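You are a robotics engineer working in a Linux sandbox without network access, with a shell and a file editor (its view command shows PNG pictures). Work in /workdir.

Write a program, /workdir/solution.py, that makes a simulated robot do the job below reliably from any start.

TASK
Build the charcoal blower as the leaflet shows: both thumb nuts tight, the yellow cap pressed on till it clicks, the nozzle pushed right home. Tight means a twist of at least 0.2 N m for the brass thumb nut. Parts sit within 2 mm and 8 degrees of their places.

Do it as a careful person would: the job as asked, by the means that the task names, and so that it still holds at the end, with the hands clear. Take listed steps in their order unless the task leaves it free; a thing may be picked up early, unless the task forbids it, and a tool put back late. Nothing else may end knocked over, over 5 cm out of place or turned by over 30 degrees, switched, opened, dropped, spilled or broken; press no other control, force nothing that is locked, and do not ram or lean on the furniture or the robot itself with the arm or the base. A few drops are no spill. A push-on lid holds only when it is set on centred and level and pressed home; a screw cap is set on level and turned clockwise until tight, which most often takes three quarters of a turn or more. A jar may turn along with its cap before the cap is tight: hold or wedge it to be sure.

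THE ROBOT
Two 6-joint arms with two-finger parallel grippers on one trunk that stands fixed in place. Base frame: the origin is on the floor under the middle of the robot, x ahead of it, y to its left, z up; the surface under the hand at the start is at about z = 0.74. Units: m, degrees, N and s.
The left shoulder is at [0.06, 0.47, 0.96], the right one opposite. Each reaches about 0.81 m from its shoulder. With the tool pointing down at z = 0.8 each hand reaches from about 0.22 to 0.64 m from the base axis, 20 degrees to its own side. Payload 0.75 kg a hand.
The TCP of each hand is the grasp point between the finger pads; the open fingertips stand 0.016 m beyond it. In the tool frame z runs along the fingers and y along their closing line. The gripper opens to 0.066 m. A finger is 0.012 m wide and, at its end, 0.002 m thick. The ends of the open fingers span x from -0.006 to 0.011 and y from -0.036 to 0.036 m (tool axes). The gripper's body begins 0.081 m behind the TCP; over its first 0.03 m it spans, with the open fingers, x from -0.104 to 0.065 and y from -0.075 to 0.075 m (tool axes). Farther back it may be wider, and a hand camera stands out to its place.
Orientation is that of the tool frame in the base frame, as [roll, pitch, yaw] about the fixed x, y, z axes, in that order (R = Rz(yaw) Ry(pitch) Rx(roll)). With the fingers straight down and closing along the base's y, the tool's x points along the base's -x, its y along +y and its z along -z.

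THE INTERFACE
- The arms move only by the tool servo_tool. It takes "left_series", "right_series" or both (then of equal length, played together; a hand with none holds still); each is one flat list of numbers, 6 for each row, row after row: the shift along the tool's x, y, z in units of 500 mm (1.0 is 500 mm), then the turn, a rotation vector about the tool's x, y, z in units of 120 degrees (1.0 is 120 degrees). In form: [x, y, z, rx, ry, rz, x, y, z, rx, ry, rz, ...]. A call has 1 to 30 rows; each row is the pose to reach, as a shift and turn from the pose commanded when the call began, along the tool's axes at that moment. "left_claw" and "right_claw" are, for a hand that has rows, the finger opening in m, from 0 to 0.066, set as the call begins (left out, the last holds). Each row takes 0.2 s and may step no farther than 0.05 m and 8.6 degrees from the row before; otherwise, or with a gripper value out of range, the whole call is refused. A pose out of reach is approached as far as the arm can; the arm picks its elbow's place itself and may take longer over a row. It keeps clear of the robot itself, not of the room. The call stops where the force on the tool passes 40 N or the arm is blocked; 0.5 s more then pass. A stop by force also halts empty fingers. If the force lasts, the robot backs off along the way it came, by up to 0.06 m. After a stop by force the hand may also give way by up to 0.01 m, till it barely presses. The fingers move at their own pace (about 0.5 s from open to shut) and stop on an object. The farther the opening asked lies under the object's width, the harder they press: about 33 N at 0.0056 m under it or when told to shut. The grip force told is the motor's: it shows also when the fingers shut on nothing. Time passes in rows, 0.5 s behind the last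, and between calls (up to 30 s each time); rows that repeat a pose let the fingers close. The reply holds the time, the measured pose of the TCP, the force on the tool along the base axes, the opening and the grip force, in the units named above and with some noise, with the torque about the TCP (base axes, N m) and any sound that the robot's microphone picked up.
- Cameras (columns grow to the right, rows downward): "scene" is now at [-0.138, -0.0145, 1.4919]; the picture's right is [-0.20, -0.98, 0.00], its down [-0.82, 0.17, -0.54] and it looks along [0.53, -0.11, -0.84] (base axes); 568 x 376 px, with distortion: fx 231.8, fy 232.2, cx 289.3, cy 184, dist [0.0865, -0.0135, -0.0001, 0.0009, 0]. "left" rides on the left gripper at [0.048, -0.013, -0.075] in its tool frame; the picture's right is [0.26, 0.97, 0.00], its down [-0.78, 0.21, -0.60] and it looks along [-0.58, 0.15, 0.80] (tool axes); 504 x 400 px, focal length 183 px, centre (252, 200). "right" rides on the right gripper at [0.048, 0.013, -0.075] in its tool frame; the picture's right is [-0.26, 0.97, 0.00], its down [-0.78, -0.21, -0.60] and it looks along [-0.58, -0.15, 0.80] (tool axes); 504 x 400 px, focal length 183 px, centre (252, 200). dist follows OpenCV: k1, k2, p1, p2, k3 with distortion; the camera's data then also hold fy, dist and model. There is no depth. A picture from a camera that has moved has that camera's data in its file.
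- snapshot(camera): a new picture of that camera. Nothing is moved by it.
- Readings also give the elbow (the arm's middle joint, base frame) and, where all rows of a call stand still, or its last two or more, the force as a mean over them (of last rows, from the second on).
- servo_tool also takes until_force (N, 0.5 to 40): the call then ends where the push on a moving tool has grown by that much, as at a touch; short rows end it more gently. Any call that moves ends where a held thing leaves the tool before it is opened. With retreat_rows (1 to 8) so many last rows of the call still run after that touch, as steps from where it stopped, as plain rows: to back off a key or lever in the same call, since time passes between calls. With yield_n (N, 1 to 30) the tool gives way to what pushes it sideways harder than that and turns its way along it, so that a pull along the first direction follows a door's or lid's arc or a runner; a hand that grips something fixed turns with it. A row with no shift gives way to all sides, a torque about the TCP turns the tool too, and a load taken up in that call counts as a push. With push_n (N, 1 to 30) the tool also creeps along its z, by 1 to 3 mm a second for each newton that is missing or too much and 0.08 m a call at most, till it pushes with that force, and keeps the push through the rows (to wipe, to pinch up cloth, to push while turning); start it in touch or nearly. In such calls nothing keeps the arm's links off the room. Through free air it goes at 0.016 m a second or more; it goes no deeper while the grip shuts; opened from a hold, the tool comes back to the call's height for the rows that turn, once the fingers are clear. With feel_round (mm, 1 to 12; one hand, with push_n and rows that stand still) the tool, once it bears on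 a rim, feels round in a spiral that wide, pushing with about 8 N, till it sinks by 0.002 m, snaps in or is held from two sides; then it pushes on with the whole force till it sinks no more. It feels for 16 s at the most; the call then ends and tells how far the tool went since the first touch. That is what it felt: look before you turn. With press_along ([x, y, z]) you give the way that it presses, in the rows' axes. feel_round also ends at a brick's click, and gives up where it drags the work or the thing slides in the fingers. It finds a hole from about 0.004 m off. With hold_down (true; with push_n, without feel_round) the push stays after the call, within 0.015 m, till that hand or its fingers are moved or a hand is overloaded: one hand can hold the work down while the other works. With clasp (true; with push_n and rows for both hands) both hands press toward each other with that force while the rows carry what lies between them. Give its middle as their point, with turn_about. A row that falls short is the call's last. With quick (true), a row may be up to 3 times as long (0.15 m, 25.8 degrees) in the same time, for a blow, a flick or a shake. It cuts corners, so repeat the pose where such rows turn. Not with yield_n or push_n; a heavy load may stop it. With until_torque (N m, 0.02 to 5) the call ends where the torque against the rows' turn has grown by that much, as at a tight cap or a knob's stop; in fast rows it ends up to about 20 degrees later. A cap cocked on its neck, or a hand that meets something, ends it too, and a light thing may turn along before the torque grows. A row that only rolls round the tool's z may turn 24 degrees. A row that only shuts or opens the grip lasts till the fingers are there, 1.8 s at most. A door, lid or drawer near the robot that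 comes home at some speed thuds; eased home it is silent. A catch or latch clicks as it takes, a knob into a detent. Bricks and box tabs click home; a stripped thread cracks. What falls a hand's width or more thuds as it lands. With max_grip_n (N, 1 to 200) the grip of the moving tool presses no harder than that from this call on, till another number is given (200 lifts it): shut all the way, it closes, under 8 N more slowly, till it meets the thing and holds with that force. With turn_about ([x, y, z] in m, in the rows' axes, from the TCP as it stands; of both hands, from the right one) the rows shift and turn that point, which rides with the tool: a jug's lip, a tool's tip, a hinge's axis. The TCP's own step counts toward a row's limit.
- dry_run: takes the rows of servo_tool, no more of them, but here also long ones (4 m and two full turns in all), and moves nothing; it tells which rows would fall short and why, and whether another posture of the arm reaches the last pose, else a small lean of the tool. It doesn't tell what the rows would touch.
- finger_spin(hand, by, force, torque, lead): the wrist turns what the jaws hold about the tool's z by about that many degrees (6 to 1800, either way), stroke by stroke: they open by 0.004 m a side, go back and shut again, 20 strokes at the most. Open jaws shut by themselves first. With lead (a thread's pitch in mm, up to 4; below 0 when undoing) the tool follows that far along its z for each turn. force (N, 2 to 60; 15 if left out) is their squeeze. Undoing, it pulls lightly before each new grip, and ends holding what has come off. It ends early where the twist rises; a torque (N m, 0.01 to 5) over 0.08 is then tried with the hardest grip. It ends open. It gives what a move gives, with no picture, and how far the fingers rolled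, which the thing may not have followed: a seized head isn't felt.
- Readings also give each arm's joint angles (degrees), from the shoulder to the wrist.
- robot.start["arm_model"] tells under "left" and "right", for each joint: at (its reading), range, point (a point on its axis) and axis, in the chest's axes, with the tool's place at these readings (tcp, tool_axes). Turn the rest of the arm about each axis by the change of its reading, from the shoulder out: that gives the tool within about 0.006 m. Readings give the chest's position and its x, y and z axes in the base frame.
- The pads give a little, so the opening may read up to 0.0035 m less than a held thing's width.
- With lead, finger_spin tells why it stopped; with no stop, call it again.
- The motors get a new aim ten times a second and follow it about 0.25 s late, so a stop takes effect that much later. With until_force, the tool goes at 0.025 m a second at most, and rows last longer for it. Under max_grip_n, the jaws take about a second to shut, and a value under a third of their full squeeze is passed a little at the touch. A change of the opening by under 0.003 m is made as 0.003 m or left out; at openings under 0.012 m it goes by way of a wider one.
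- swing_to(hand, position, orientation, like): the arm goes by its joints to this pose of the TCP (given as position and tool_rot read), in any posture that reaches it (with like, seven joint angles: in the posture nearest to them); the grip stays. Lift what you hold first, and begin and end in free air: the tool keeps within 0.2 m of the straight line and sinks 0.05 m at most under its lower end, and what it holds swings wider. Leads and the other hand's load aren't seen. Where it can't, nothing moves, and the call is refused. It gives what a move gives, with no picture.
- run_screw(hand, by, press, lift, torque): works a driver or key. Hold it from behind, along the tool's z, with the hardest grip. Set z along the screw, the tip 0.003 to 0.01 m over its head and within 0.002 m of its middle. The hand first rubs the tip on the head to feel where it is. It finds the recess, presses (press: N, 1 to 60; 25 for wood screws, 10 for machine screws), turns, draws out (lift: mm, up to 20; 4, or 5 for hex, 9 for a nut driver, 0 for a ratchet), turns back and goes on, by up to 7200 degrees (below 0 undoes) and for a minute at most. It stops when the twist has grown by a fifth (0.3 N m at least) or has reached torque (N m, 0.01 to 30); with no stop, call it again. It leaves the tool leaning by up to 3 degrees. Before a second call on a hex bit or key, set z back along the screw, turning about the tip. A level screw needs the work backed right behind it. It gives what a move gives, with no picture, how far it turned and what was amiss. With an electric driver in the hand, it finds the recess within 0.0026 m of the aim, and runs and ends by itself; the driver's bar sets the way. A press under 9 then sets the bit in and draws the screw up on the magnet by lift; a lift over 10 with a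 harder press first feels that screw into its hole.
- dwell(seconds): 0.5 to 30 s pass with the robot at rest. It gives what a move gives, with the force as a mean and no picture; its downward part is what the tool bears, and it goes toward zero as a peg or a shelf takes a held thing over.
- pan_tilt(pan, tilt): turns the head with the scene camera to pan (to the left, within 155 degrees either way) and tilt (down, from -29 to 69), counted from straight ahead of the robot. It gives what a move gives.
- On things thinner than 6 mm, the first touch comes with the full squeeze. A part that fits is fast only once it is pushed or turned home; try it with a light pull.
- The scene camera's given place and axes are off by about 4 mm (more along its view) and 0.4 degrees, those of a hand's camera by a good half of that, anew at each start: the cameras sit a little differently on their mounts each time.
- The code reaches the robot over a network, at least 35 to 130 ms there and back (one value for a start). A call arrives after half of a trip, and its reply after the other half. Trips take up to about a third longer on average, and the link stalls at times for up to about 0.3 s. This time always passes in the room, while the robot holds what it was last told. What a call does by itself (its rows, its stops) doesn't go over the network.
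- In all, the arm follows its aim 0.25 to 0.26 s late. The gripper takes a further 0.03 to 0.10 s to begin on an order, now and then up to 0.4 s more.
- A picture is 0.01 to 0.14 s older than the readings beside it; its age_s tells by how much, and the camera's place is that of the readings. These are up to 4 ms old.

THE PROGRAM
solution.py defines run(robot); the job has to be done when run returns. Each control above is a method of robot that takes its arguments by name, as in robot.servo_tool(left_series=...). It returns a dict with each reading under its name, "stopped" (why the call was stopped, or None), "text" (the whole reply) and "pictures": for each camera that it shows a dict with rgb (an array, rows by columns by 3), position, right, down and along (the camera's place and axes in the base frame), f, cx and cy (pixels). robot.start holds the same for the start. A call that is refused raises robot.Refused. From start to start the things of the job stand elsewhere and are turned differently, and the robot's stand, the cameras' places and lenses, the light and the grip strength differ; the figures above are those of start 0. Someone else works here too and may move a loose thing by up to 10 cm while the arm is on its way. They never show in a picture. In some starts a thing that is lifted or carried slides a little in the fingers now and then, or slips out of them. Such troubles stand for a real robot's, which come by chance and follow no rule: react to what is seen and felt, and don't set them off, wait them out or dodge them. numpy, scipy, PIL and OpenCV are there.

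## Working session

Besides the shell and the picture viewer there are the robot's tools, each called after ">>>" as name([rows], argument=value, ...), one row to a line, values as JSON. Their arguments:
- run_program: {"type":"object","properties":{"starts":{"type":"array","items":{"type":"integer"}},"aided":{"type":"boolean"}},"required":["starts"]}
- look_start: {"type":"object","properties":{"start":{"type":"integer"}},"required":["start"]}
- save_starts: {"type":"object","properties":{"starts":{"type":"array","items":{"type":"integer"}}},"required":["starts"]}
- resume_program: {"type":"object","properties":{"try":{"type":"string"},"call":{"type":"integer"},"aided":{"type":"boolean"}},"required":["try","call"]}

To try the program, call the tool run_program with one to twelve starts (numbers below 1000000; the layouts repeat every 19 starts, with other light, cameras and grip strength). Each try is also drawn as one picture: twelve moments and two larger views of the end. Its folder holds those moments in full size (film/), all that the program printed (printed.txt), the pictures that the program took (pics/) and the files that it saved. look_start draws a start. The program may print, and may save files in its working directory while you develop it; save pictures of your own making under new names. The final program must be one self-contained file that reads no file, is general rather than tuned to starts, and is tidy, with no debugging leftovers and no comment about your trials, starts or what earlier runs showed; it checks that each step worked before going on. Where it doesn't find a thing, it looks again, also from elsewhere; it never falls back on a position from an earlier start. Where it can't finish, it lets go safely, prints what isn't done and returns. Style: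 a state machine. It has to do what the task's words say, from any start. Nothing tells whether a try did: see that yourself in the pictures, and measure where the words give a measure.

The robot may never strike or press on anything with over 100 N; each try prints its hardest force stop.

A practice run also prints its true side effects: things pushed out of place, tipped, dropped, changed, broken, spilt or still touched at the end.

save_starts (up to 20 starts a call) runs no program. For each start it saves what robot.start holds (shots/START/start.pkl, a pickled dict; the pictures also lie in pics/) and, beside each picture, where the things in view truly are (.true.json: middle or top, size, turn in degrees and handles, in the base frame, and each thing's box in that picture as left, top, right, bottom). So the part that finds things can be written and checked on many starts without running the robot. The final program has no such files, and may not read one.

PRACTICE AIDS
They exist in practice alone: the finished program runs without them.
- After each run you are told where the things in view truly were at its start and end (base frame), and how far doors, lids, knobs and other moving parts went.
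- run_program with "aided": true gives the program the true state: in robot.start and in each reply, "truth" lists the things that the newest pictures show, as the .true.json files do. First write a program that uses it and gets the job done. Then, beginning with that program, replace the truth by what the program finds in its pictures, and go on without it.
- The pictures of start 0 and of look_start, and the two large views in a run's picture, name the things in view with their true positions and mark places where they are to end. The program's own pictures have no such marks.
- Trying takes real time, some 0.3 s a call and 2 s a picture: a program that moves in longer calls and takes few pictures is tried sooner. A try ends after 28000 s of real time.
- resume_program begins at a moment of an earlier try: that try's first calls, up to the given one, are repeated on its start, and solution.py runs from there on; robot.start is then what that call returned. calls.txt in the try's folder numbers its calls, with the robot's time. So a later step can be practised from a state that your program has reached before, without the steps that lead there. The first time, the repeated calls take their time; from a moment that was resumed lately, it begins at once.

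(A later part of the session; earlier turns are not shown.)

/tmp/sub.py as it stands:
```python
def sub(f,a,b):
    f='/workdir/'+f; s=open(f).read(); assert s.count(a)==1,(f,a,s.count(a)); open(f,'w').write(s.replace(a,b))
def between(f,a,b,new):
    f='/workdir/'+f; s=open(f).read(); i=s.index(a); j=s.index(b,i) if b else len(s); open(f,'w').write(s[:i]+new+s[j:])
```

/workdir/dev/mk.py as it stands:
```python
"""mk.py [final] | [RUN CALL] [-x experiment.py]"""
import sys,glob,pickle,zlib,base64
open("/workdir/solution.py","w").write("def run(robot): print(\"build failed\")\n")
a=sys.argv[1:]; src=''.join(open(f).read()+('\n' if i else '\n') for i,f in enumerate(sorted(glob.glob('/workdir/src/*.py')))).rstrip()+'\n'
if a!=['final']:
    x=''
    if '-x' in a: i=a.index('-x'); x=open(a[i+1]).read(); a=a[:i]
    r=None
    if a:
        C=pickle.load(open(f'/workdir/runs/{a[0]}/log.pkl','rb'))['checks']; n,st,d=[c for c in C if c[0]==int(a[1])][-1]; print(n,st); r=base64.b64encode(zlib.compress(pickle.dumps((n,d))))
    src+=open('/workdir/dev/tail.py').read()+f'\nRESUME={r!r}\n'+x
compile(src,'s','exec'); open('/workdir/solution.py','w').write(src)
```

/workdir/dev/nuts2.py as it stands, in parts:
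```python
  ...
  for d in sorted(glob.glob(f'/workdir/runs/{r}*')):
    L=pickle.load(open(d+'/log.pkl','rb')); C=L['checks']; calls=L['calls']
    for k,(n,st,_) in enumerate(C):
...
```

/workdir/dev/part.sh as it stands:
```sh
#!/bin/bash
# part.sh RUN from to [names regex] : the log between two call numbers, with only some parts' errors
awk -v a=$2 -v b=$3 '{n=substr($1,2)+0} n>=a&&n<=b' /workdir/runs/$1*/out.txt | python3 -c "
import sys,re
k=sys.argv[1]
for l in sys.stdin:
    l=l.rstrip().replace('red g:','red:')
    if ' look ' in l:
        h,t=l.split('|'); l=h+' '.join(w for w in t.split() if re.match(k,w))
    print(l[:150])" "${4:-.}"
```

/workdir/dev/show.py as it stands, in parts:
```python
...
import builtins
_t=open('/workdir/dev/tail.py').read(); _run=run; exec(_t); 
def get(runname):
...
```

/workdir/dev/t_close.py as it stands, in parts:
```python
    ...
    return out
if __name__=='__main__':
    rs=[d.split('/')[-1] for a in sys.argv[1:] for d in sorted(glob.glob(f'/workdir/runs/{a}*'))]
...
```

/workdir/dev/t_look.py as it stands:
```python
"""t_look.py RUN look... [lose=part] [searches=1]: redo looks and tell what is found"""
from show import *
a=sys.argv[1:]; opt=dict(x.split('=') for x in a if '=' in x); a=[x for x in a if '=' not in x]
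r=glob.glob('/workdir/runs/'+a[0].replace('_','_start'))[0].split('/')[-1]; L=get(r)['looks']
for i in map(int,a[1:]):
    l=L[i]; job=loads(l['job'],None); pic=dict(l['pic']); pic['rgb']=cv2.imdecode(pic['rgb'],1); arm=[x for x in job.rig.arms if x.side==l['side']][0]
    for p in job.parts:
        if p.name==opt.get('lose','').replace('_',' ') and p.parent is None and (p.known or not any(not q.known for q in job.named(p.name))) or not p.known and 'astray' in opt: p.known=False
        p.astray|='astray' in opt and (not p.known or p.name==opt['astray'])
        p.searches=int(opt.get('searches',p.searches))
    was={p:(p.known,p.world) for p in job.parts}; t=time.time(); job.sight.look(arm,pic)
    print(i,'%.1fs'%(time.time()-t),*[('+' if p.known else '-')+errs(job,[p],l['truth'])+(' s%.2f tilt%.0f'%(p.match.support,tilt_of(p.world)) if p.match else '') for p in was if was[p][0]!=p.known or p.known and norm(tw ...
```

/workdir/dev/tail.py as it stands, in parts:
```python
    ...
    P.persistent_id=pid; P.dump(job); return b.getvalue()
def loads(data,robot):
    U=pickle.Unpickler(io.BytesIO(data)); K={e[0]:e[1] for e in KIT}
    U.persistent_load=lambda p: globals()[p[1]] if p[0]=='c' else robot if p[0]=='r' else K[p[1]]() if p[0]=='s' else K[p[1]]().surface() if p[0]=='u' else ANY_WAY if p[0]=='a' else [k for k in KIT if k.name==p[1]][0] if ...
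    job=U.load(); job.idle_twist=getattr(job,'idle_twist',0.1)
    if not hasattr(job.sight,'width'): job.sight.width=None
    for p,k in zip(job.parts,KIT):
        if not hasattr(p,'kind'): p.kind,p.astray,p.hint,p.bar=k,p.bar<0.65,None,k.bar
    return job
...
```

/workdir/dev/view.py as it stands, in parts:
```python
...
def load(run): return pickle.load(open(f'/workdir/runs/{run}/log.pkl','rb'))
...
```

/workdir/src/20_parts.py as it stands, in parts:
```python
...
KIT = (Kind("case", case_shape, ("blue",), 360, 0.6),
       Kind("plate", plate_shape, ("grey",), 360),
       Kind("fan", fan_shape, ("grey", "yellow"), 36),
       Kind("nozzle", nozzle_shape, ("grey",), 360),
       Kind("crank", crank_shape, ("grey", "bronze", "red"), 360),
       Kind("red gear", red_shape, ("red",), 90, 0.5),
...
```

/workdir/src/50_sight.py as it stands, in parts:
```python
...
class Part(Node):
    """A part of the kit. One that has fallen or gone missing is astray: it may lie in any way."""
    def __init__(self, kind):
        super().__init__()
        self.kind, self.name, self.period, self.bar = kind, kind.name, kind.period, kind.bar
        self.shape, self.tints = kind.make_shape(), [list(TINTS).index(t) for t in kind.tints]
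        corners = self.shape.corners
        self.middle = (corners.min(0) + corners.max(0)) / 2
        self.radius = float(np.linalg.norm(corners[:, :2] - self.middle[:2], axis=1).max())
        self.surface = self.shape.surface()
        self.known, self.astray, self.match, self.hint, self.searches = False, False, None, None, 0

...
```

View /workdir/viz/a.png

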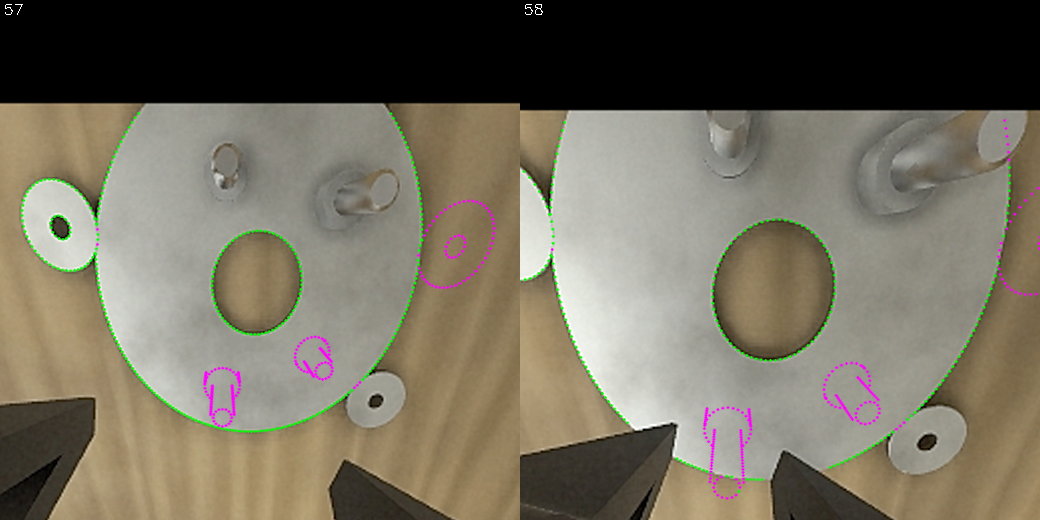

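```bash
cd /workdir; cat > /tmp/e.py <<'E'
from sub import *
sub('src/50_sight.py',"""        self.middle = (corners.min(0) + corners.max(0)) / 2
""","""        self.middle = np.array([*self.shape.points[:, :2].mean(0), corners[:, 2].max() / 2])
""")
sub('dev/tail.py',"""        if not hasattr(p,'kind')""","""        fresh=FRESHPARTS.setdefault(k.name,None) or Part(k); FRESHPARTS[k.name]=fresh; p.middle,p.radius=fresh.middle,fresh.radius
        if not hasattr(p,'kind')""")
sub('dev/tail.py',"def loads(","FRESHPARTS={}\ndef loads(")
E
PYTHONPATH=/tmp python3 /tmp/e.py; cd dev; cat lib.py | head -12; python3 - <<'E'
from lib import *
for k in KIT: p=Part(k); c=p.shape.corners; print(k.name,(p.middle*1000).round(1),((c.min(0)+c.max(0))*500).round(1),round(p.radius*1000,1))
E
python3 t_look.py 044_142 9 57 58 60; python3 t_look.py 044_137 0 1 2 3 4 5 6 7 8 9
```

```text
import sys,glob,pickle; sys.path.insert(0,'/workdir/dev')
from view import *
for f in sorted(glob.glob('/workdir/src/*.py')): exec(compile(open(f).read(),f,'exec'))
np.set_printoptions(linewidth=200,suppress=True)
TR={'blue blower case':('case',90,(6,-25)),'blower side plate':('plate',90,(-6,-7.5)),'fan wheel':('fan',0,(0,0)),'red crank gear':('red',0,(0,0)),'cream double gear':('cream',0,(0,0)),'blower crank':('crank',0,(24.5,0)),'blower nozzle':('nozzle',0,(44,0)),'brass thumb nut':('nut',0,(0,0)),'yellow crank cap':('cap',0,(0,0)),'bronze bush':('bush',0,(0,0))}
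def things(t): return t['things'] if isinstance(t,dict) else t
def truepose(t):
    k,dy,off=TR[t['name']]; return k,level(t['centre'][0],t['centre'][1],t['foot_top_z'][0],t['yaw']+dy)@pose((-off[0]*MM,-off[1]*MM,0))
def camT(p):
    R=np.array([p['right'],p['down'],p['along']]).T; u,_,v=np.linalg.svd(R); return pose(p['position'],u@v)
def overlay(view,outs,c=None,r=None,z=3,label=''):
    px=np.vstack([o.pixels for o in outs]+[np.zeros((0,2))])
case [  7.3 -18.9  29.2] [  6.9 -25.1  29.2] 110.5
plate [-0.1  1.3 24.3] [-5.9 -7.3 24.3] 86.0
fan [-0.  -0.  21.2] [ 0.   0.  21.2] 50.0
nozzle [45.6 -0.  17.6] [44.   0.  17.6] 48.8
crank [22.2 -0.  21.2] [24.2  0.  21.2] 42.0
red gear [-0.  -0.  10.4] [ 0.   0.  10.4] 27.9
cream gear [ 0.   0.  10.4] [ 0.   0.  10.4] 23.8
nut [-0.  -0.   7.5] [0.  0.  7.5] 12.7
nut [-0.  -0.   7.5] [0.  0.  7.5] 12.7
cap [-0.  -0.   7.5] [0.  0.  7.5] 11.1
bush [-0.  -0.   4.6] [0.  0.  4.6] 8.0
9 1.1s +plate:-5,11,0,1d s0.78 tilt0
57 1.1s +plate:-3,9,0,0d s0.89 tilt0
58 1.0s +plate:-3,9,0,156d s0.69 tilt0
60 0.9s +plate:-3,9,-0,0d s0.90 tilt0
0 3.9s +red g:2,-1,-0,2d s0.66 tilt0 +nut:-0,0,-0 s0.82 tilt0
1 3.3s +nozzl:-2,4,0,2d s0.76 tilt0 +crank:0,7,-0,1d s0.69 tilt0 +cap:-6,4,-0 s0.78 tilt0 +bush:-7,5,-0 s0.82 tilt0
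2 3.7s +case:-1,-0,-0,-1d s0.70 tilt0 +plate:4,2,0,-1d s0.76 tilt0 +fan:1,5,0,-1d s0.75 tilt0
3 0.8s +nut:-2,1,0 s0.83 tilt0
4 0.6s +cream:-2,-1,0,0d s0.69 tilt0
5 0.4s
6 0.2s
7 0.5s
8 0.2s
9 0.2s
```

```bash
cd /workdir; ls runs/044_start137 | head -20; cat dev/offs.py; cat runs/044_start137/printed.txt | head; tail -3 runs/044_start137/calls.txt | cut -c1-200
```

```text
calls.txt
film
film.png
log.pkl
out.txt
pics
printed.txt
solution.py
"""offs.py RUN.. : the offsets at the last check of each step"""
import sys,glob,re,collections,numpy as np
R=collections.defaultdict(list)
for r in sys.argv[1:]:
  for f in sorted(glob.glob(f'/workdir/runs/{r}*/out.txt')):
    st=None; part=None; prev=None
    for l in open(f):
        w=l.split()
        if len(w)<2: continue
        if w[1]=='==': prev,st=st,w[2]
        elif w[1]=='take': part=w[2]
        elif w[1]=='off' and st=='check':
            v=[float(x) for x in re.findall(r'-?\d+\.\d*',l)]; R[part,prev].append(v)
for k,v in sorted(R.items()):
    v=np.array(v); print(k,len(v),'xy max %.1f'%np.hypot(v[:,0],v[:,1]).max(),'z',np.percentile(v[:,2],[0,50,100]).round(1),'y',np.percentile(v[:,1],[0,100]).round(1),'yaw %.1f'%abs(v[:,3]).max(),'tilt %.1f'%v[:,4].max())
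762 1170.3 s snapshot
763 1175.7 s servo_tool
764 1176.5 s swing_to
```

```bash
cd /workdir; cat > dev/ends.py <<'E'
"""ends.py RUN.. : true place of the nozzle in the case's frame, from the last looks"""
import sys,glob,pickle,numpy as np
from scipy.optimize import least_squares
def things(l): return (l['truth']['things'] if isinstance(l['truth'],dict) else l['truth']) or []
pol=lambda r,a:(r*np.cos(np.radians(a)),r*np.sin(np.radians(a)))
NOM={'blue blower case':[(6.9,-25.1)],'fan wheel':[(0,0)],'blower side plate':[(-5.9,-7.3)],'cream double gear':[pol(34.15,89.9)],'red crank gear':[pol(35.5,23.35)],'yellow crank cap':[pol(35.5,23.35)],'brass thumb nut':[pol(72,145.1),pol(72,-59.15)]}
def solve(T):
    D={}
    for t in T: D.setdefault(t['name'],[]).append(t)
    y0=[t['yaw']+90 for n in('blue blower case','blower side plate') for t in D.get(n,[])]; A=[];B=[]
    for n,ps in NOM.items():
        for t in D.get(n,[]):
            c=np.array(t['centre'][:2])*1000; B.append(c); A.append(ps[0] if len(ps)==1 or c[1]>D['blower side plate'][0]['centre'][1]*1000 else ps[1])
    A=np.array(A);B=np.array(B); R=lambda a:np.array([[np.cos(np.radians(a)),-np.sin(np.radians(a))],[np.sin(np.radians(a)),np.cos(np.radians(a))]])
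    s=least_squares(lambda p:np.r_[(A@R(p[2]).T+p[:2]-B).ravel(),np.array(y0)-p[2]],[300,0,y0[0]]); p=s.x; z=D['blower nozzle'][0]
    return (np.array(z['centre'][:2])*1000-p[:2])@R(p[2])-(-40,-128.8),z['yaw']+90-p[2],z['tilt'],np.abs(s.fun).max(),z['centre'][2]
if __name__=='__main__':
  for r in sys.argv[1:]:
    for d in sorted(glob.glob(f'/workdir/runs/{r}*')):
        L=pickle.load(open(d+'/log.pkl','rb'))['looks']; T=things(L[-1])
        try: o=solve(T); print(d[-3:],o[0].round(1),'yaw %.1f tilt %s res %.1f z %.3f'%o[1:])
        except Exception as e: print(d[-3:],repr(e))
E
python3 dev/ends.py 044 037; python3 - <<'E'
import pickle
L=pickle.load(open('/workdir/runs/044_start137/log.pkl','rb'))['looks']
T=L[-1]['truth']; print([t for t in (T['things'] if isinstance(T,dict) else T) if 'nozzle' in t['name']])
E
```

```text
137 [ 0.9 -1.4] yaw -0.3 tilt 3 res 0.8 z 0.758
138 [ 0.5 -1.5] yaw -0.2 tilt 3 res 0.7 z 0.758
139 [-0.8 -1. ] yaw -0.3 tilt 3 res 0.6 z 0.758
140 [ 0.9 -1.1] yaw 1.2 tilt 3 res 0.8 z 0.758
141 [ 1.1 -1.2] yaw 0.9 tilt 3 res 0.7 z 0.758
142 [ 0.5 -0.7] yaw 0.1 tilt 3 res 0.5 z 0.758
143 [ 0.7 -0.7] yaw -0.2 tilt 3 res 0.5 z 0.758
144 [ 0.9 -0.5] yaw 0.0 tilt 3 res 0.9 z 0.758
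145 [ 0.3 -0.2] yaw 0.3 tilt 3 res 0.8 z 0.758
146 [ 1.4 -0.8] yaw -0.0 tilt 3 res 0.6 z 0.758
147 [-0.  -1.1] yaw 0.1 tilt 3 res 0.7 z 0.758
148 [ 1.2 -0.8] yaw 0.7 tilt 3 res 0.6 z 0.758
113 [ 0.2 -0.9] yaw 0.5 tilt 3 res 0.5 z 0.758
114 [442.3 -30.7] yaw 15.3 tilt 0 res 1.0 z 0.757
115 [-0.7 -1.4] yaw -0.1 tilt 3 res 0.6 z 0.758
116 [-0.5 -0.6] yaw 0.1 tilt 3 res 0.7 z 0.758
117 [ 0.4 -0.4] yaw -0.2 tilt 3 res 0.7 z 0.758
118 [ 0.3 -0.6] yaw 0.2 tilt 3 res 0.8 z 0.758
119 [ 0.1 -1.2] yaw 0.4 tilt 3 res 0.7 z 0.758
120 [ 1.  -0.6] yaw 0.0 tilt 3 res 0.7 z 0.758
121 [207.8 186.2] yaw 319.2 tilt 0 res 252.2 z 0.757
122 [ 0.6 -1. ] yaw 0.1 tilt 3 res 0.8 z 0.758
123 [ 0.5 -1.2] yaw -0.1 tilt 3 res 0.6 z 0.758
124 [ 0.4 -0.4] yaw -0.2 tilt 3 res 0.8 z 0.758
[{'name': 'blower nozzle', 'centre': [0.282, -0.145, 0.758], 'size': [0.088, 0.044, 0.035], 'yaw': -85.0, 'tilt': 3, 'foot_top_z': [0.739, 0.778]}]
```

```bash
cd /workdir; python3 dev/mk.py
```

```text
(no output)
```

>>> run_program(starts=[149,150,151,152,153,154,155,156,157,158,159,160], aided=true)

```text
start 149: the program ran to its end; ended at 1365 s after 907 calls; force stops 0; side effects: none; picture: runs/045_start149/film.png
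truly, at the start (base frame, m): bronze bush middle [0.469, 0.099, 0.745], turned 71.0 degrees; fan wheel middle [0.459, 0.257, 0.761], turned 83.0 degrees; blower side plate middle [0.642, 0.231, 0.765], turned -99.0 degrees; cream double gear middle [0.443, -0.259, 0.75], turned -172.0 degrees; red crank gear middle [0.432, -0.01, 0.75], turned 122.0 degrees; blower crank middle [0.487, -0.115, 0.761], turned -45.0 degrees; blower nozzle middle [0.567, -0.271, 0.757], turned -131.0 degrees; brass thumb nut middle [0.403, 0.116, 0.747], turned -62.0 degrees; brass thumb nut middle [0.299, 0.11, 0.747], turned 66.0 degrees; yellow crank cap middle [0.357, 0.015, 0.747], turned -7.0 degrees; blue blower case middle [0.587, 0.055, 0.77], turned -90.0 degrees
truly, at the end (base frame, m): fan wheel middle [0.311, -0.01, 0.776], turned 56.0 degrees; blower side plate middle [0.305, -0.018, 0.805], turned -88.0 degrees; cream double gear middle [0.31, 0.024, 0.797], turned -88.0 degrees; red crank gear middle [0.343, 0.005, 0.809], turned -178.0 degrees; blower crank middle [0.344, -0.02, 0.829], turned -88.0 degrees; blower nozzle middle [0.277, -0.141, 0.758], turned -88.0 degrees; brass thumb nut middle [0.35, -0.071, 0.791], turned -100.0 degrees; brass thumb nut middle [0.25, 0.029, 0.791], turned 52.0 degrees; yellow crank cap middle [0.343, 0.005, 0.828], turned -65.0 degrees; blue faucet lever middle [0.478, 0.602, 0.746], turned -140.0 degrees; blue gland nut middle [0.46, 0.69, 0.748], turned -90.0 degrees; brass spindle middle [0.57, 0.61, 0.766], turned -90.0 degrees; black seat ring middle [0.55, 0.68, 0.745], turned -90.0 degrees

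start 150: the program ran to its end; ended at 1105 s after 730 calls; force stops 0; side effects: none; picture: runs/045_start150/film.png
truly, at the start (base frame, m): bronze bush middle [0.499, -0.38, 0.745], turned 30.0 degrees; fan wheel middle [0.334, 0.09, 0.761], turned 74.0 degrees; blower side plate middle [0.603, 0.322, 0.765], turned 140.0 degrees; cream double gear middle [0.458, -0.103, 0.75], turned -3.0 degrees; red crank gear middle [0.297, -0.234, 0.75], turned -74.0 degrees; blower crank middle [0.589, -0.253, 0.761], turned -146.0 degrees; blower nozzle middle [0.584, -0.356, 0.757], turned 94.0 degrees; brass thumb nut middle [0.595, 0.157, 0.747], turned -9.0 degrees; brass thumb nut middle [0.437, 0.07, 0.747], turned -22.0 degrees; yellow crank cap middle [0.395, -0.092, 0.747], turned -176.0 degrees; blue blower case middle [0.587, -0.045, 0.77], turned -90.0 degrees
truly, at the end (base frame, m): fan wheel middle [0.308, -0.002, 0.776], turned 18.0 degrees; blower side plate middle [0.302, -0.009, 0.805], turned -90.0 degrees; cream double gear middle [0.308, 0.032, 0.797], turned 89.0 degrees; red crank gear middle [0.341, 0.012, 0.809], turned 0.0 degrees; blower crank middle [0.341, -0.013, 0.829], turned -90.0 degrees; blower nozzle middle [0.267, -0.131, 0.758], turned -91.0 degrees; brass thumb nut middle [0.249, 0.04, 0.791], turned -80.0 degrees; brass thumb nut middle [0.344, -0.064, 0.791], turned -19.0 degrees; yellow crank cap middle [0.341, 0.012, 0.828], turned -132.0 degrees; blue faucet lever middle [0.478, 0.502, 0.746], turned -140.0 degrees; blue gland nut middle [0.46, 0.59, 0.748], turned -90.0 degrees; brass spindle middle [0.57, 0.51, 0.766], turned -90.0 degrees; black seat ring middle [0.55, 0.58, 0.745], turned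 -90.0 degrees

start 151: the program ran to its end; ended at 613 s after 351 calls; force stops 0; side effects: none; picture: runs/045_start151/film.png
truly, at the start (base frame, m): bronze bush middle [0.545, -0.389, 0.745], turned 66.0 degrees; fan wheel middle [0.505, 0.241, 0.761], turned -65.0 degrees; blower side plate middle [0.709, 0.245, 0.765], turned 73.0 degrees; cream double gear middle [0.586, -0.281, 0.75], turned 91.0 degrees; red crank gear middle [0.413, -0.194, 0.75], turned -59.0 degrees; blower crank middle [0.415, 0.007, 0.761], turned 81.0 degrees; blower nozzle middle [0.532, -0.215, 0.757], turned -179.0 degrees; brass thumb nut middle [0.447, 0.143, 0.747], turned -107.0 degrees; brass thumb nut middle [0.463, -0.077, 0.747], turned 32.0 degrees; yellow crank cap middle [0.313, -0.032, 0.747], turned -158.0 degrees; blue blower case middle [0.587, -0.045, 0.77], turned -90.0 degrees
truly, at the end (base frame, m): fan wheel middle [0.474, 0.18, 0.769], turned -68.0 degrees; blower side plate middle [0.709, 0.245, 0.765], turned 73.0 degrees; cream double gear middle [0.586, -0.281, 0.75], turned 91.0 degrees; red crank gear middle [0.413, -0.194, 0.75], turned -59.0 degrees; blower crank middle [0.357, 0.164, 0.762], turned 113.0 degrees; blower nozzle middle [0.532, -0.215, 0.757], turned -179.0 degrees; brass thumb nut middle [0.447, -0.275, 0.747], turned 13.0 degrees; yellow crank cap middle [0.305, 0.101, 0.747], turned -157.0 degrees; blue faucet lever middle [0.478, 0.502, 0.746], turned -140.0 degrees; blue gland nut middle [0.46, 0.59, 0.748], turned -90.0 degrees; brass spindle middle [0.57, 0.51, 0.766], turned -90.0 degrees; black seat ring middle [0.55, 0.58, 0.745], turned -90.0 degrees

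start 152: the program ran to its end; ended at 1235 s after 836 calls; force stops 0; side effects: none; picture: runs/045_start152/film.png
truly, at the start (base frame, m): bronze bush middle [0.462, -0.37, 0.745], turned -42.0 degrees; fan wheel middle [0.338, 0.226, 0.761], turned 71.0 degrees; blower side plate middle [0.589, 0.18, 0.765], turned -90.0 degrees; cream double gear middle [0.379, -0.292, 0.75], turned 47.0 degrees; red crank gear middle [0.595, -0.232, 0.75], turned -54.0 degrees; blower crank middle [0.375, -0.184, 0.761], turned -137.0 degrees; blower nozzle middle [0.686, -0.201, 0.757], turned -80.0 degrees; brass thumb nut middle [0.389, 0.079, 0.747], turned -101.0 degrees; brass thumb nut middle [0.443, 0.112, 0.747], turned -70.0 degrees; yellow crank cap middle [0.445, -0.021, 0.747], turned 111.0 degrees; blue blower case middle [0.587, -0.045, 0.77], turned -90.0 degrees
truly, at the end (base frame, m): fan wheel middle [0.299, -0.017, 0.776], turned 56.0 degrees; blower side plate middle [0.294, -0.025, 0.805], turned -88.0 degrees; cream double gear middle [0.298, 0.017, 0.797], turned 93.0 degrees; red crank gear middle [0.331, -0.002, 0.809], turned 94.0 degrees; blower crank middle [0.334, -0.027, 0.829], turned -86.0 degrees; blower nozzle middle [0.266, -0.148, 0.758], turned -88.0 degrees; brass thumb nut middle [0.339, -0.077, 0.791], turned -83.0 degrees; brass thumb nut middle [0.239, 0.022, 0.791], turned -131.0 degrees; yellow crank cap middle [0.331, -0.002, 0.828], turned 159.0 degrees; blue faucet lever middle [0.478, 0.502, 0.746], turned -140.0 degrees; blue gland nut middle [0.46, 0.59, 0.748], turned -90.0 degrees; brass spindle middle [0.57, 0.51, 0.766], turned -90.0 degrees; black seat ring middle [0.55, 0.58, 0.745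], turned -90.0 degrees

start 153: the program ran to its end; ended at 1168 s after 767 calls; force stops 0; side effects: none; picture: runs/045_start153/film.png
truly, at the start (base frame, m): bronze bush middle [0.412, -0.152, 0.745], turned 142.0 degrees; fan wheel middle [0.424, 0.405, 0.761], turned -17.0 degrees; blower side plate middle [0.61, 0.288, 0.765], turned -32.0 degrees; cream double gear middle [0.42, -0.077, 0.75], turned 87.0 degrees; red crank gear middle [0.658, -0.188, 0.75], turned -102.0 degrees; blower crank middle [0.512, -0.096, 0.761], turned -38.0 degrees; blower nozzle middle [0.624, -0.301, 0.757], turned 87.0 degrees; brass thumb nut middle [0.463, 0.163, 0.747], turned -33.0 degrees; brass thumb nut middle [0.352, 0.061, 0.747], turned -23.0 degrees; yellow crank cap middle [0.362, 0.114, 0.747], turned 161.0 degrees; blue blower case middle [0.587, 0.055, 0.77], turned -90.0 degrees
truly, at the end (base frame, m): fan wheel middle [0.292, -0.001, 0.776], turned -78.0 degrees; blower side plate middle [0.287, -0.009, 0.805], turned -80.0 degrees; cream double gear middle [0.286, 0.032, 0.797], turned 98.0 degrees; red crank gear middle [0.322, 0.018, 0.809], turned 10.0 degrees; blower crank middle [0.326, -0.006, 0.829], turned -80.0 degrees; blower nozzle middle [0.275, -0.136, 0.758], turned -81.0 degrees; brass thumb nut middle [0.227, 0.029, 0.791], turned -164.0 degrees; brass thumb nut middle [0.339, -0.056, 0.792], turned 89.0 degrees; yellow crank cap middle [0.321, 0.018, 0.828], turned 126.0 degrees; blue faucet lever middle [0.478, 0.602, 0.746], turned -140.0 degrees; blue gland nut middle [0.46, 0.69, 0.748], turned -90.0 degrees; black seat ring middle [0.55, 0.68, 0.745], turned -90.0 degrees

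start 154: the program ran to its end; ended at 1084 s after 743 calls; force stops 0; side effects: none; picture: runs/045_start154/film.png
truly, at the start (base frame, m): bronze bush middle [0.429, 0.118, 0.745], turned -61.0 degrees; fan wheel middle [0.552, 0.271, 0.761], turned 41.0 degrees; blower side plate middle [0.749, 0.294, 0.765], turned 143.0 degrees; cream double gear middle [0.446, -0.178, 0.75], turned -80.0 degrees; red crank gear middle [0.296, -0.154, 0.75], turned -137.0 degrees; blower crank middle [0.608, -0.243, 0.761], turned -27.0 degrees; blower nozzle middle [0.488, -0.37, 0.757], turned -64.0 degrees; brass thumb nut middle [0.378, 0.082, 0.747], turned 15.0 degrees; brass thumb nut middle [0.472, -0.089, 0.747], turned 19.0 degrees; yellow crank cap middle [0.472, -0.238, 0.747], turned 172.0 degrees; blue blower case middle [0.587, -0.045, 0.77], turned -90.0 degrees
truly, at the end (base frame, m): fan wheel middle [0.309, -0.012, 0.776], turned -12.0 degrees; blower side plate middle [0.304, -0.021, 0.805], turned -84.0 degrees; cream double gear middle [0.306, 0.021, 0.797], turned -85.0 degrees; red crank gear middle [0.34, 0.004, 0.809], turned -85.0 degrees; blower crank middle [0.343, -0.02, 0.829], turned -85.0 degrees; blower nozzle middle [0.282, -0.145, 0.758], turned -84.0 degrees; brass thumb nut middle [0.246, 0.023, 0.791], turned 34.0 degrees; brass thumb nut middle [0.352, -0.07, 0.791], turned -7.0 degrees; yellow crank cap middle [0.34, 0.004, 0.828], turned -123.0 degrees; blue faucet lever middle [0.478, 0.502, 0.746], turned -140.0 degrees; blue gland nut middle [0.46, 0.59, 0.748], turned -90.0 degrees; brass spindle middle [0.57, 0.51, 0.766], turned -90.0 degrees; black seat ring middle [0.55, 0.58, 0.745],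 turned -90.0 degrees

start 155: the program ran to its end; ended at 1197 s after 776 calls; force stops 0; side effects: none; picture: runs/045_start155/film.png
truly, at the start (base frame, m): bronze bush middle [0.466, -0.41, 0.745], turned 83.0 degrees; fan wheel middle [0.463, 0.023, 0.761], turned 100.0 degrees; blower side plate middle [0.702, 0.195, 0.765], turned -22.0 degrees; cream double gear middle [0.491, -0.325, 0.75], turned 57.0 degrees; red crank gear middle [0.764, -0.43, 0.75], turned 11.0 degrees; blower crank middle [0.295, -0.325, 0.761], turned 49.0 degrees; blower nozzle middle [0.631, -0.429, 0.757], turned 56.0 degrees; brass thumb nut middle [0.327, -0.009, 0.747], turned -91.0 degrees; brass thumb nut middle [0.335, -0.144, 0.747], turned -165.0 degrees; yellow crank cap middle [0.403, -0.208, 0.747], turned 164.0 degrees; blue blower case middle [0.587, -0.145, 0.77], turned -90.0 degrees
truly, at the end (base frame, m): fan wheel middle [0.301, -0.014, 0.776], turned 84.0 degrees; blower side plate middle [0.294, -0.02, 0.805], turned -96.0 degrees; cream double gear middle [0.304, 0.021, 0.797], turned 85.0 degrees; red crank gear middle [0.334, -0.002, 0.809], turned 85.0 degrees; blower crank middle [0.332, -0.027, 0.829], turned -95.0 degrees; blower nozzle middle [0.248, -0.139, 0.758], turned -96.0 degrees; brass thumb nut middle [0.246, 0.033, 0.791], turned 166.0 degrees; brass thumb nut middle [0.331, -0.079, 0.791], turned -160.0 degrees; yellow crank cap middle [0.334, -0.002, 0.828], turned -141.0 degrees; blue gland nut middle [0.46, 0.49, 0.748], turned -90.0 degrees; blue faucet lever middle [0.478, 0.402, 0.746], turned -140.0 degrees; black seat ring middle [0.55, 0.48, 0.745], turned -90.0 degrees; brass spindle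 middle [0.57, 0.41, 0.766], turned -90.0 degrees

start 156: the program ran to its end; ended at 1180 s after 795 calls; force stops 0; side effects: none; picture: runs/045_start156/film.png
truly, at the start (base frame, m): bronze bush middle [0.46, -0.002, 0.745], turned -36.0 degrees; fan wheel middle [0.314, 0.143, 0.761], turned 163.0 degrees; blower side plate middle [0.565, 0.286, 0.765], turned -6.0 degrees; cream double gear middle [0.583, -0.361, 0.75], turned -1.0 degrees; red crank gear middle [0.397, -0.271, 0.75], turned -152.0 degrees; blower crank middle [0.631, -0.213, 0.761], turned 99.0 degrees; blower nozzle middle [0.52, -0.268, 0.757], turned -144.0 degrees; brass thumb nut middle [0.515, 0.119, 0.747], turned -80.0 degrees; brass thumb nut middle [0.342, -0.075, 0.747], turned -32.0 degrees; yellow crank cap middle [0.462, -0.055, 0.747], turned 88.0 degrees; blue blower case middle [0.587, -0.045, 0.77], turned -90.0 degrees
truly, at the end (base frame, m): fan wheel middle [0.302, -0.015, 0.776], turned 125.0 degrees; blower side plate middle [0.296, -0.023, 0.805], turned -92.0 degrees; cream double gear middle [0.303, 0.019, 0.797], turned 87.0 degrees; red crank gear middle [0.334, -0.002, 0.809], turned -91.0 degrees; blower crank middle [0.334, -0.028, 0.829], turned -91.0 degrees; blower nozzle middle [0.259, -0.143, 0.758], turned -91.0 degrees; brass thumb nut middle [0.244, 0.028, 0.791], turned -176.0 degrees; brass thumb nut middle [0.337, -0.078, 0.791], turned -147.0 degrees; yellow crank cap middle [0.335, -0.002, 0.828], turned 132.0 degrees; blue faucet lever middle [0.478, 0.502, 0.746], turned -140.0 degrees; blue gland nut middle [0.46, 0.59, 0.748], turned -90.0 degrees; brass spindle middle [0.57, 0.51, 0.766], turned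 -90.0 degrees; black seat ring middle [0.55, 0.58, 0.745], turned -90.0 degrees

start 157: the program ran to its end; ended at 1215 s after 798 calls; force stops 0; side effects: none; picture: runs/045_start157/film.png
truly, at the start (base frame, m): bronze bush middle [0.57, -0.092, 0.745], turned 54.0 degrees; fan wheel middle [0.426, 0.246, 0.761], turned -30.0 degrees; blower side plate middle [0.61, 0.325, 0.765], turned 10.0 degrees; cream double gear middle [0.337, 0.095, 0.75], turned -6.0 degrees; red crank gear middle [0.641, -0.104, 0.75], turned 28.0 degrees; blower crank middle [0.396, -0.128, 0.761], turned -36.0 degrees; blower nozzle middle [0.574, -0.299, 0.757], turned 143.0 degrees; brass thumb nut middle [0.544, 0.208, 0.747], turned 59.0 degrees; brass thumb nut middle [0.433, 0.066, 0.747], turned -64.0 degrees; yellow crank cap middle [0.426, -0.014, 0.747], turned -153.0 degrees; blue blower case middle [0.587, 0.055, 0.77], turned -90.0 degrees
truly, at the end (base frame, m): fan wheel middle [0.312, -0.002, 0.776], turned -46.0 degrees; blower side plate middle [0.307, -0.01, 0.805], turned -82.0 degrees; cream double gear middle [0.307, 0.031, 0.797], turned -82.0 degrees; red crank gear middle [0.342, 0.016, 0.809], turned 9.0 degrees; blower crank middle [0.346, -0.008, 0.829], turned -81.0 degrees; blower nozzle middle [0.292, -0.136, 0.758], turned -81.0 degrees; brass thumb nut middle [0.247, 0.03, 0.791], turned 96.0 degrees; brass thumb nut middle [0.357, -0.058, 0.791], turned -170.0 degrees; yellow crank cap middle [0.342, 0.017, 0.829], turned -98.0 degrees; blue faucet lever middle [0.478, 0.602, 0.746], turned -140.0 degrees; blue gland nut middle [0.46, 0.69, 0.748], turned -90.0 degrees; black seat ring middle [0.55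, 0.68, 0.745], turned -90.0 degrees

start 158: the program ran to its end; ended at 1279 s after 846 calls; force stops 0; side effects: none; picture: runs/045_start158/film.png
truly, at the start (base frame, m): bronze bush middle [0.614, -0.203, 0.745], turned 137.0 degrees; fan wheel middle [0.43, 0.203, 0.761], turned 63.0 degrees; blower side plate middle [0.634, 0.318, 0.765], turned 169.0 degrees; cream double gear middle [0.546, -0.19, 0.75], turned 19.0 degrees; red crank gear middle [0.279, -0.288, 0.75], turned 39.0 degrees; blower crank middle [0.312, -0.159, 0.761], turned 167.0 degrees; blower nozzle middle [0.618, -0.329, 0.757], turned 31.0 degrees; brass thumb nut middle [0.344, 0.072, 0.747], turned 87.0 degrees; brass thumb nut middle [0.415, 0.084, 0.747], turned 106.0 degrees; yellow crank cap middle [0.465, -0.146, 0.747], turned -33.0 degrees; blue blower case middle [0.587, -0.045, 0.77], turned -90.0 degrees
truly, at the end (base frame, m): fan wheel middle [0.303, -0.011, 0.776], turned 24.0 degrees; blower side plate middle [0.298, -0.02, 0.805], turned -85.0 degrees; cream double gear middle [0.3, 0.022, 0.797], turned 95.0 degrees; red crank gear middle [0.334, 0.005, 0.809], turned 96.0 degrees; blower crank middle [0.337, -0.02, 0.829], turned -84.0 degrees; blower nozzle middle [0.275, -0.144, 0.758], turned -85.0 degrees; brass thumb nut middle [0.241, 0.025, 0.791], turned -51.0 degrees; brass thumb nut middle [0.345, -0.07, 0.791], turned 101.0 degrees; yellow crank cap middle [0.334, 0.005, 0.828], turned -72.0 degrees; blue faucet lever middle [0.478, 0.502, 0.746], turned -140.0 degrees; blue gland nut middle [0.46, 0.59, 0.748], turned -90.0 degrees; brass spindle middle [0.57, 0.51, 0.766], turned -90.0 degrees; black seat ring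 middle [0.55, 0.58, 0.745], turned -90.0 degrees

start 159: the program ran to its end; ended at 1306 s after 876 calls; force stops 0; side effects: none; picture: runs/045_start159/film.png
truly, at the start (base frame, m): bronze bush middle [0.425, 0.067, 0.745], turned -165.0 degrees; fan wheel middle [0.322, 0.206, 0.761], turned 29.0 degrees; blower side plate middle [0.675, 0.372, 0.765], turned -135.0 degrees; cream double gear middle [0.354, -0.021, 0.75], turned -170.0 degrees; red crank gear middle [0.643, -0.354, 0.75], turned -146.0 degrees; blower crank middle [0.515, -0.274, 0.761], turned -35.0 degrees; blower nozzle middle [0.507, -0.19, 0.757], turned 173.0 degrees; brass thumb nut middle [0.475, 0.155, 0.747], turned 39.0 degrees; brass thumb nut middle [0.534, 0.156, 0.747], turned -28.0 degrees; yellow crank cap middle [0.413, -0.133, 0.747], turned -131.0 degrees
truly, at the end (base frame, m): fan wheel middle [0.297, -0.019, 0.776], turned 22.0 degrees; blower side plate middle [0.291, -0.027, 0.805], turned -87.0 degrees; cream double gear middle [0.295, 0.015, 0.797], turned -87.0 degrees; red crank gear middle [0.328, -0.003, 0.809], turned -177.0 degrees; blower crank middle [0.33, -0.028, 0.829], turned -87.0 degrees; blower nozzle middle [0.264, -0.151, 0.758], turned -87.0 degrees; brass thumb nut middle [0.337, -0.08, 0.792], turned -36.0 degrees; brass thumb nut middle [0.236, 0.019, 0.791], turned -110.0 degrees; yellow crank cap middle [0.328, -0.003, 0.828], turned -99.0 degrees; blue faucet lever middle [0.478, 0.552, 0.746], turned -140.0 degrees; blue gland nut middle [0.46, 0.64, 0.748], turned -90.0 degrees; brass spindle middle [0.57, 0.56, 0.766], turned -90.0 degrees

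start 160: the program ran to its end; ended at 1281 s after 908 calls; force stops 0; side effects: none; picture: runs/045_start160/film.png
truly, at the start (base frame, m): fan wheel middle [0.437, 0.357, 0.761], turned 96.0 degrees; blower side plate middle [0.62, 0.309, 0.765], turned -16.0 degrees; cream double gear middle [0.482, -0.067, 0.75], turned -157.0 degrees; red crank gear middle [0.465, -0.26, 0.75], turned -109.0 degrees; blower crank middle [0.302, -0.008, 0.761], turned -19.0 degrees; blower nozzle middle [0.587, -0.135, 0.757], turned -121.0 degrees; brass thumb nut middle [0.382, 0.184, 0.747], turned -30.0 degrees; brass thumb nut middle [0.45, 0.111, 0.747], turned -69.0 degrees; yellow crank cap middle [0.407, 0.039, 0.747], turned 88.0 degrees; blue blower case middle [0.587, 0.105, 0.77], turned -90.0 degrees
truly, at the end (base frame, m): fan wheel middle [0.308, -0.007, 0.776], turned 58.0 degrees; blower side plate middle [0.303, -0.015, 0.805], turned -85.0 degrees; cream double gear middle [0.306, 0.027, 0.797], turned -86.0 degrees; red crank gear middle [0.34, 0.009, 0.809], turned 5.0 degrees; blower crank middle [0.341, -0.015, 0.829], turned -85.0 degrees; blower nozzle middle [0.279, -0.139, 0.758], turned -85.0 degrees; brass thumb nut middle [0.35, -0.065, 0.792], turned -44.0 degrees; brass thumb nut middle [0.246, 0.03, 0.791], turned -128.0 degrees; yellow crank cap middle [0.34, 0.01, 0.828], turned 47.0 degrees; blue faucet lever middle [0.478, 0.652, 0.746], turned -140.0 degrees; blue gland nut middle [0.46, 0.74, 0.748], turned -90.0 degrees
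```

```bash
cd /workdir; python3 dev/brief.py 045 | sed 's/ sf//g; s/ <line_up@[0-9]*>/ ^/g' | grep -v '^ *$'
```

```text
045_start149 <search@2> cap~ nut~ red~ bush~ case~ bush fan plat plat ^ nut LEFT {fetch: nut has slipped in fingers.} <recover@328> nut LEFT {line_up: nut has slipped in fingers.} <recover@349> nut tq nut nut {fetch: nut lies elsewhere.} <recover@496> nut nut nut ^ tq crea ^ red cran cap SNAP nozz ^ BUILT 
   [907] done real 1277 sim 1365 looks 195
045_start150 <search@2> red~ fan~ {clear_way: fan lies elsewhere.} <recover@58> cap~ nut~ crea~ case~ bush fan ^ plat nut nut tq nut nut ^ tq crea red cran cap SNAP nozz ^ BUILT 
   [730] done real 1121 sim 1105 looks 176
045_start151 <search@2> <search@36> cap~ cran~ nut~ case~ bush fan LEFT {line_up: fan has slipped in fingers.} <recover@204> <search@207> <search@241> <search@277> <search@313> -nut <search@349> 
   [351] >> Not done: the fan, the plate, the nut, the nut, the cream gear, the red gear, the crank, the cap, the nozzle.
   [351] done real 637 sim 613 looks 123
045_start152 <search@2> <search@34> cap~ case~ bush fan ^ plat plat ^ nut tq nut nut tq crea red cran ^ ^ cap SNAP <search@739> nozz nozz BUILT 
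   [836] done real 1295 sim 1235 looks 201
045_start153 <search@2> nut~ crea~ cran~ LEFT {clear_way: crank has slipped in fingers.} <recover@87> case~ bush fan plat nut ^ nut nut {fetch: nut lies elsewhere.} <recover@388> nut tq crea ^ red red cran cap SNAP nozz nozz BUILT 
   [767] done real 1173 sim 1168 looks 172
045_start154 <search@2> red~ nut~ case~ nut~ -nut {clear_way: nut doesn't show where it was.} <recover@104> <search@107> bush fan plat plat nut tq nut tq crea ^ red cran cap SNAP nozz BUILT 
   [743] done real 1112 sim 1084 looks 159
045_start155 <search@2> nut~ nut~ cap~ fan~ case~ bush fan plat plat nut tq nut tq crea ^ red red cran cap ^ SNAP nozz nozz BUILT 
   [776] done real 1163 sim 1197 looks 173
045_start156 <search@2> nut~ bush~ cap~ case~ bush fan plat ^ nut tq nut crea ^ red cran cran cap SNAP nozz ^ BUILT 
   [795] done real 1174 sim 1180 looks 168
045_start157 <search@2> crea~ cran~ cap~ nut~ case~ bush bush fan -fan {fetch: fan doesn't show where it was.} <recover@213> <search@216> fan plat nut tq nut nut tq crea red red cran cap ^ ^ SNAP nozz ^ BUILT 
   [798] done real 1221 sim 1214 looks 188
045_start158 <search@2> cran~ nut~ cap~ case~ bush bush fan plat plat ^ nut LEFT {line_up: nut has slipped in fingers.} <recover@285> nut nut nut tq crea ^ red LEFT {line_up: red gear has slipped in fingers.} <recover@607> <search@610> red ^ cran cap ^ SNAP nozz nozz ^ BUILT 
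   [846] done real 1301 sim 1279 looks 197
045_start159 <search@2> crea~ LEFT {clear_way: cream gear has slipped in fingers.} <recover@48> bush~ case~ bush ^ ^ {slide_on: bush sticks before its seat.} <recover@169> bush ^ {slide_on: bush has slipped in fingers.} <recover@217> fan ^ plat -plate {fetch: plate doesn't show where it was.} <recover@264> plat plat nut ^ tq nut nut tq crea red ^ cran cap SNAP nozz BUILT 
   [876] done real 1295 sim 1306 looks 198
045_start160 <search@2> cran~ cap~ nut~ crea~ case~ bush bush ^ fan plat ^ ^ nut ^ tq nut nut tq crea ^ ^ red LEFT {line_up: red gear has slipped in fingers.} <recover@700> red cran ^ cap SNAP nozz BUILT 
   [908] done real 1268 sim 1280 looks 196
```

```bash
cd /workdir; dev/part.sh 045_start151 186 245 '.' | cut -c1-150 | head -24; cd dev; python3 show.py 045_start151 $(grep -A4 "recover t" ../runs/045_start151/out.txt | grep -o "look [0-9]*" | cut -d' ' -f2 | head -1) 62 63 f=all c=3 d=1 | cut -c1-200
```

```text
[187]  look 54 r case:3,-3,0,-1d bush:5,-2,-1,t2
[188]   off [0. 0. 0.] yaw 0.0 tilt 0.2
[188] == check t=317
[190]  look 55 r case:3,-3,0,-1d cap:5,-2,-0 bush:4,-2,-1
[190]   off [-0.  -0.  -0.4] yaw -0.0 tilt 0.3
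[190] == take_stock t=319
[190] == fetch t=319
[190] take fan left lean 0 askew 5  [0.51 0.24]
[194]  look 56 l fan:7,-2,-0,-0d
[199]  look 57 l fan:7,-2,-0,-0d
[202]   gap 22.3 of 22.8
[203] == line_up t=342
[204] servo_tool stopped in row 9 (left hand): the held thing left the tool; the commanded pose is now the measured one
[204] >> Setback in line_up: the fan has slipped in the fingers.
[204]   off [164.1 111.1  69.9] yaw -5.0 tilt 0.6
[204] == recover t=344
[207]  look 58 l 
[207] == take_stock t=347
[207] == search t=347
[209]  look 59 l 
[211]  look 60 l 
[213]  look 61 l 
[215]  look 62 l 
[217]  look 63 l 
58
62
63
```

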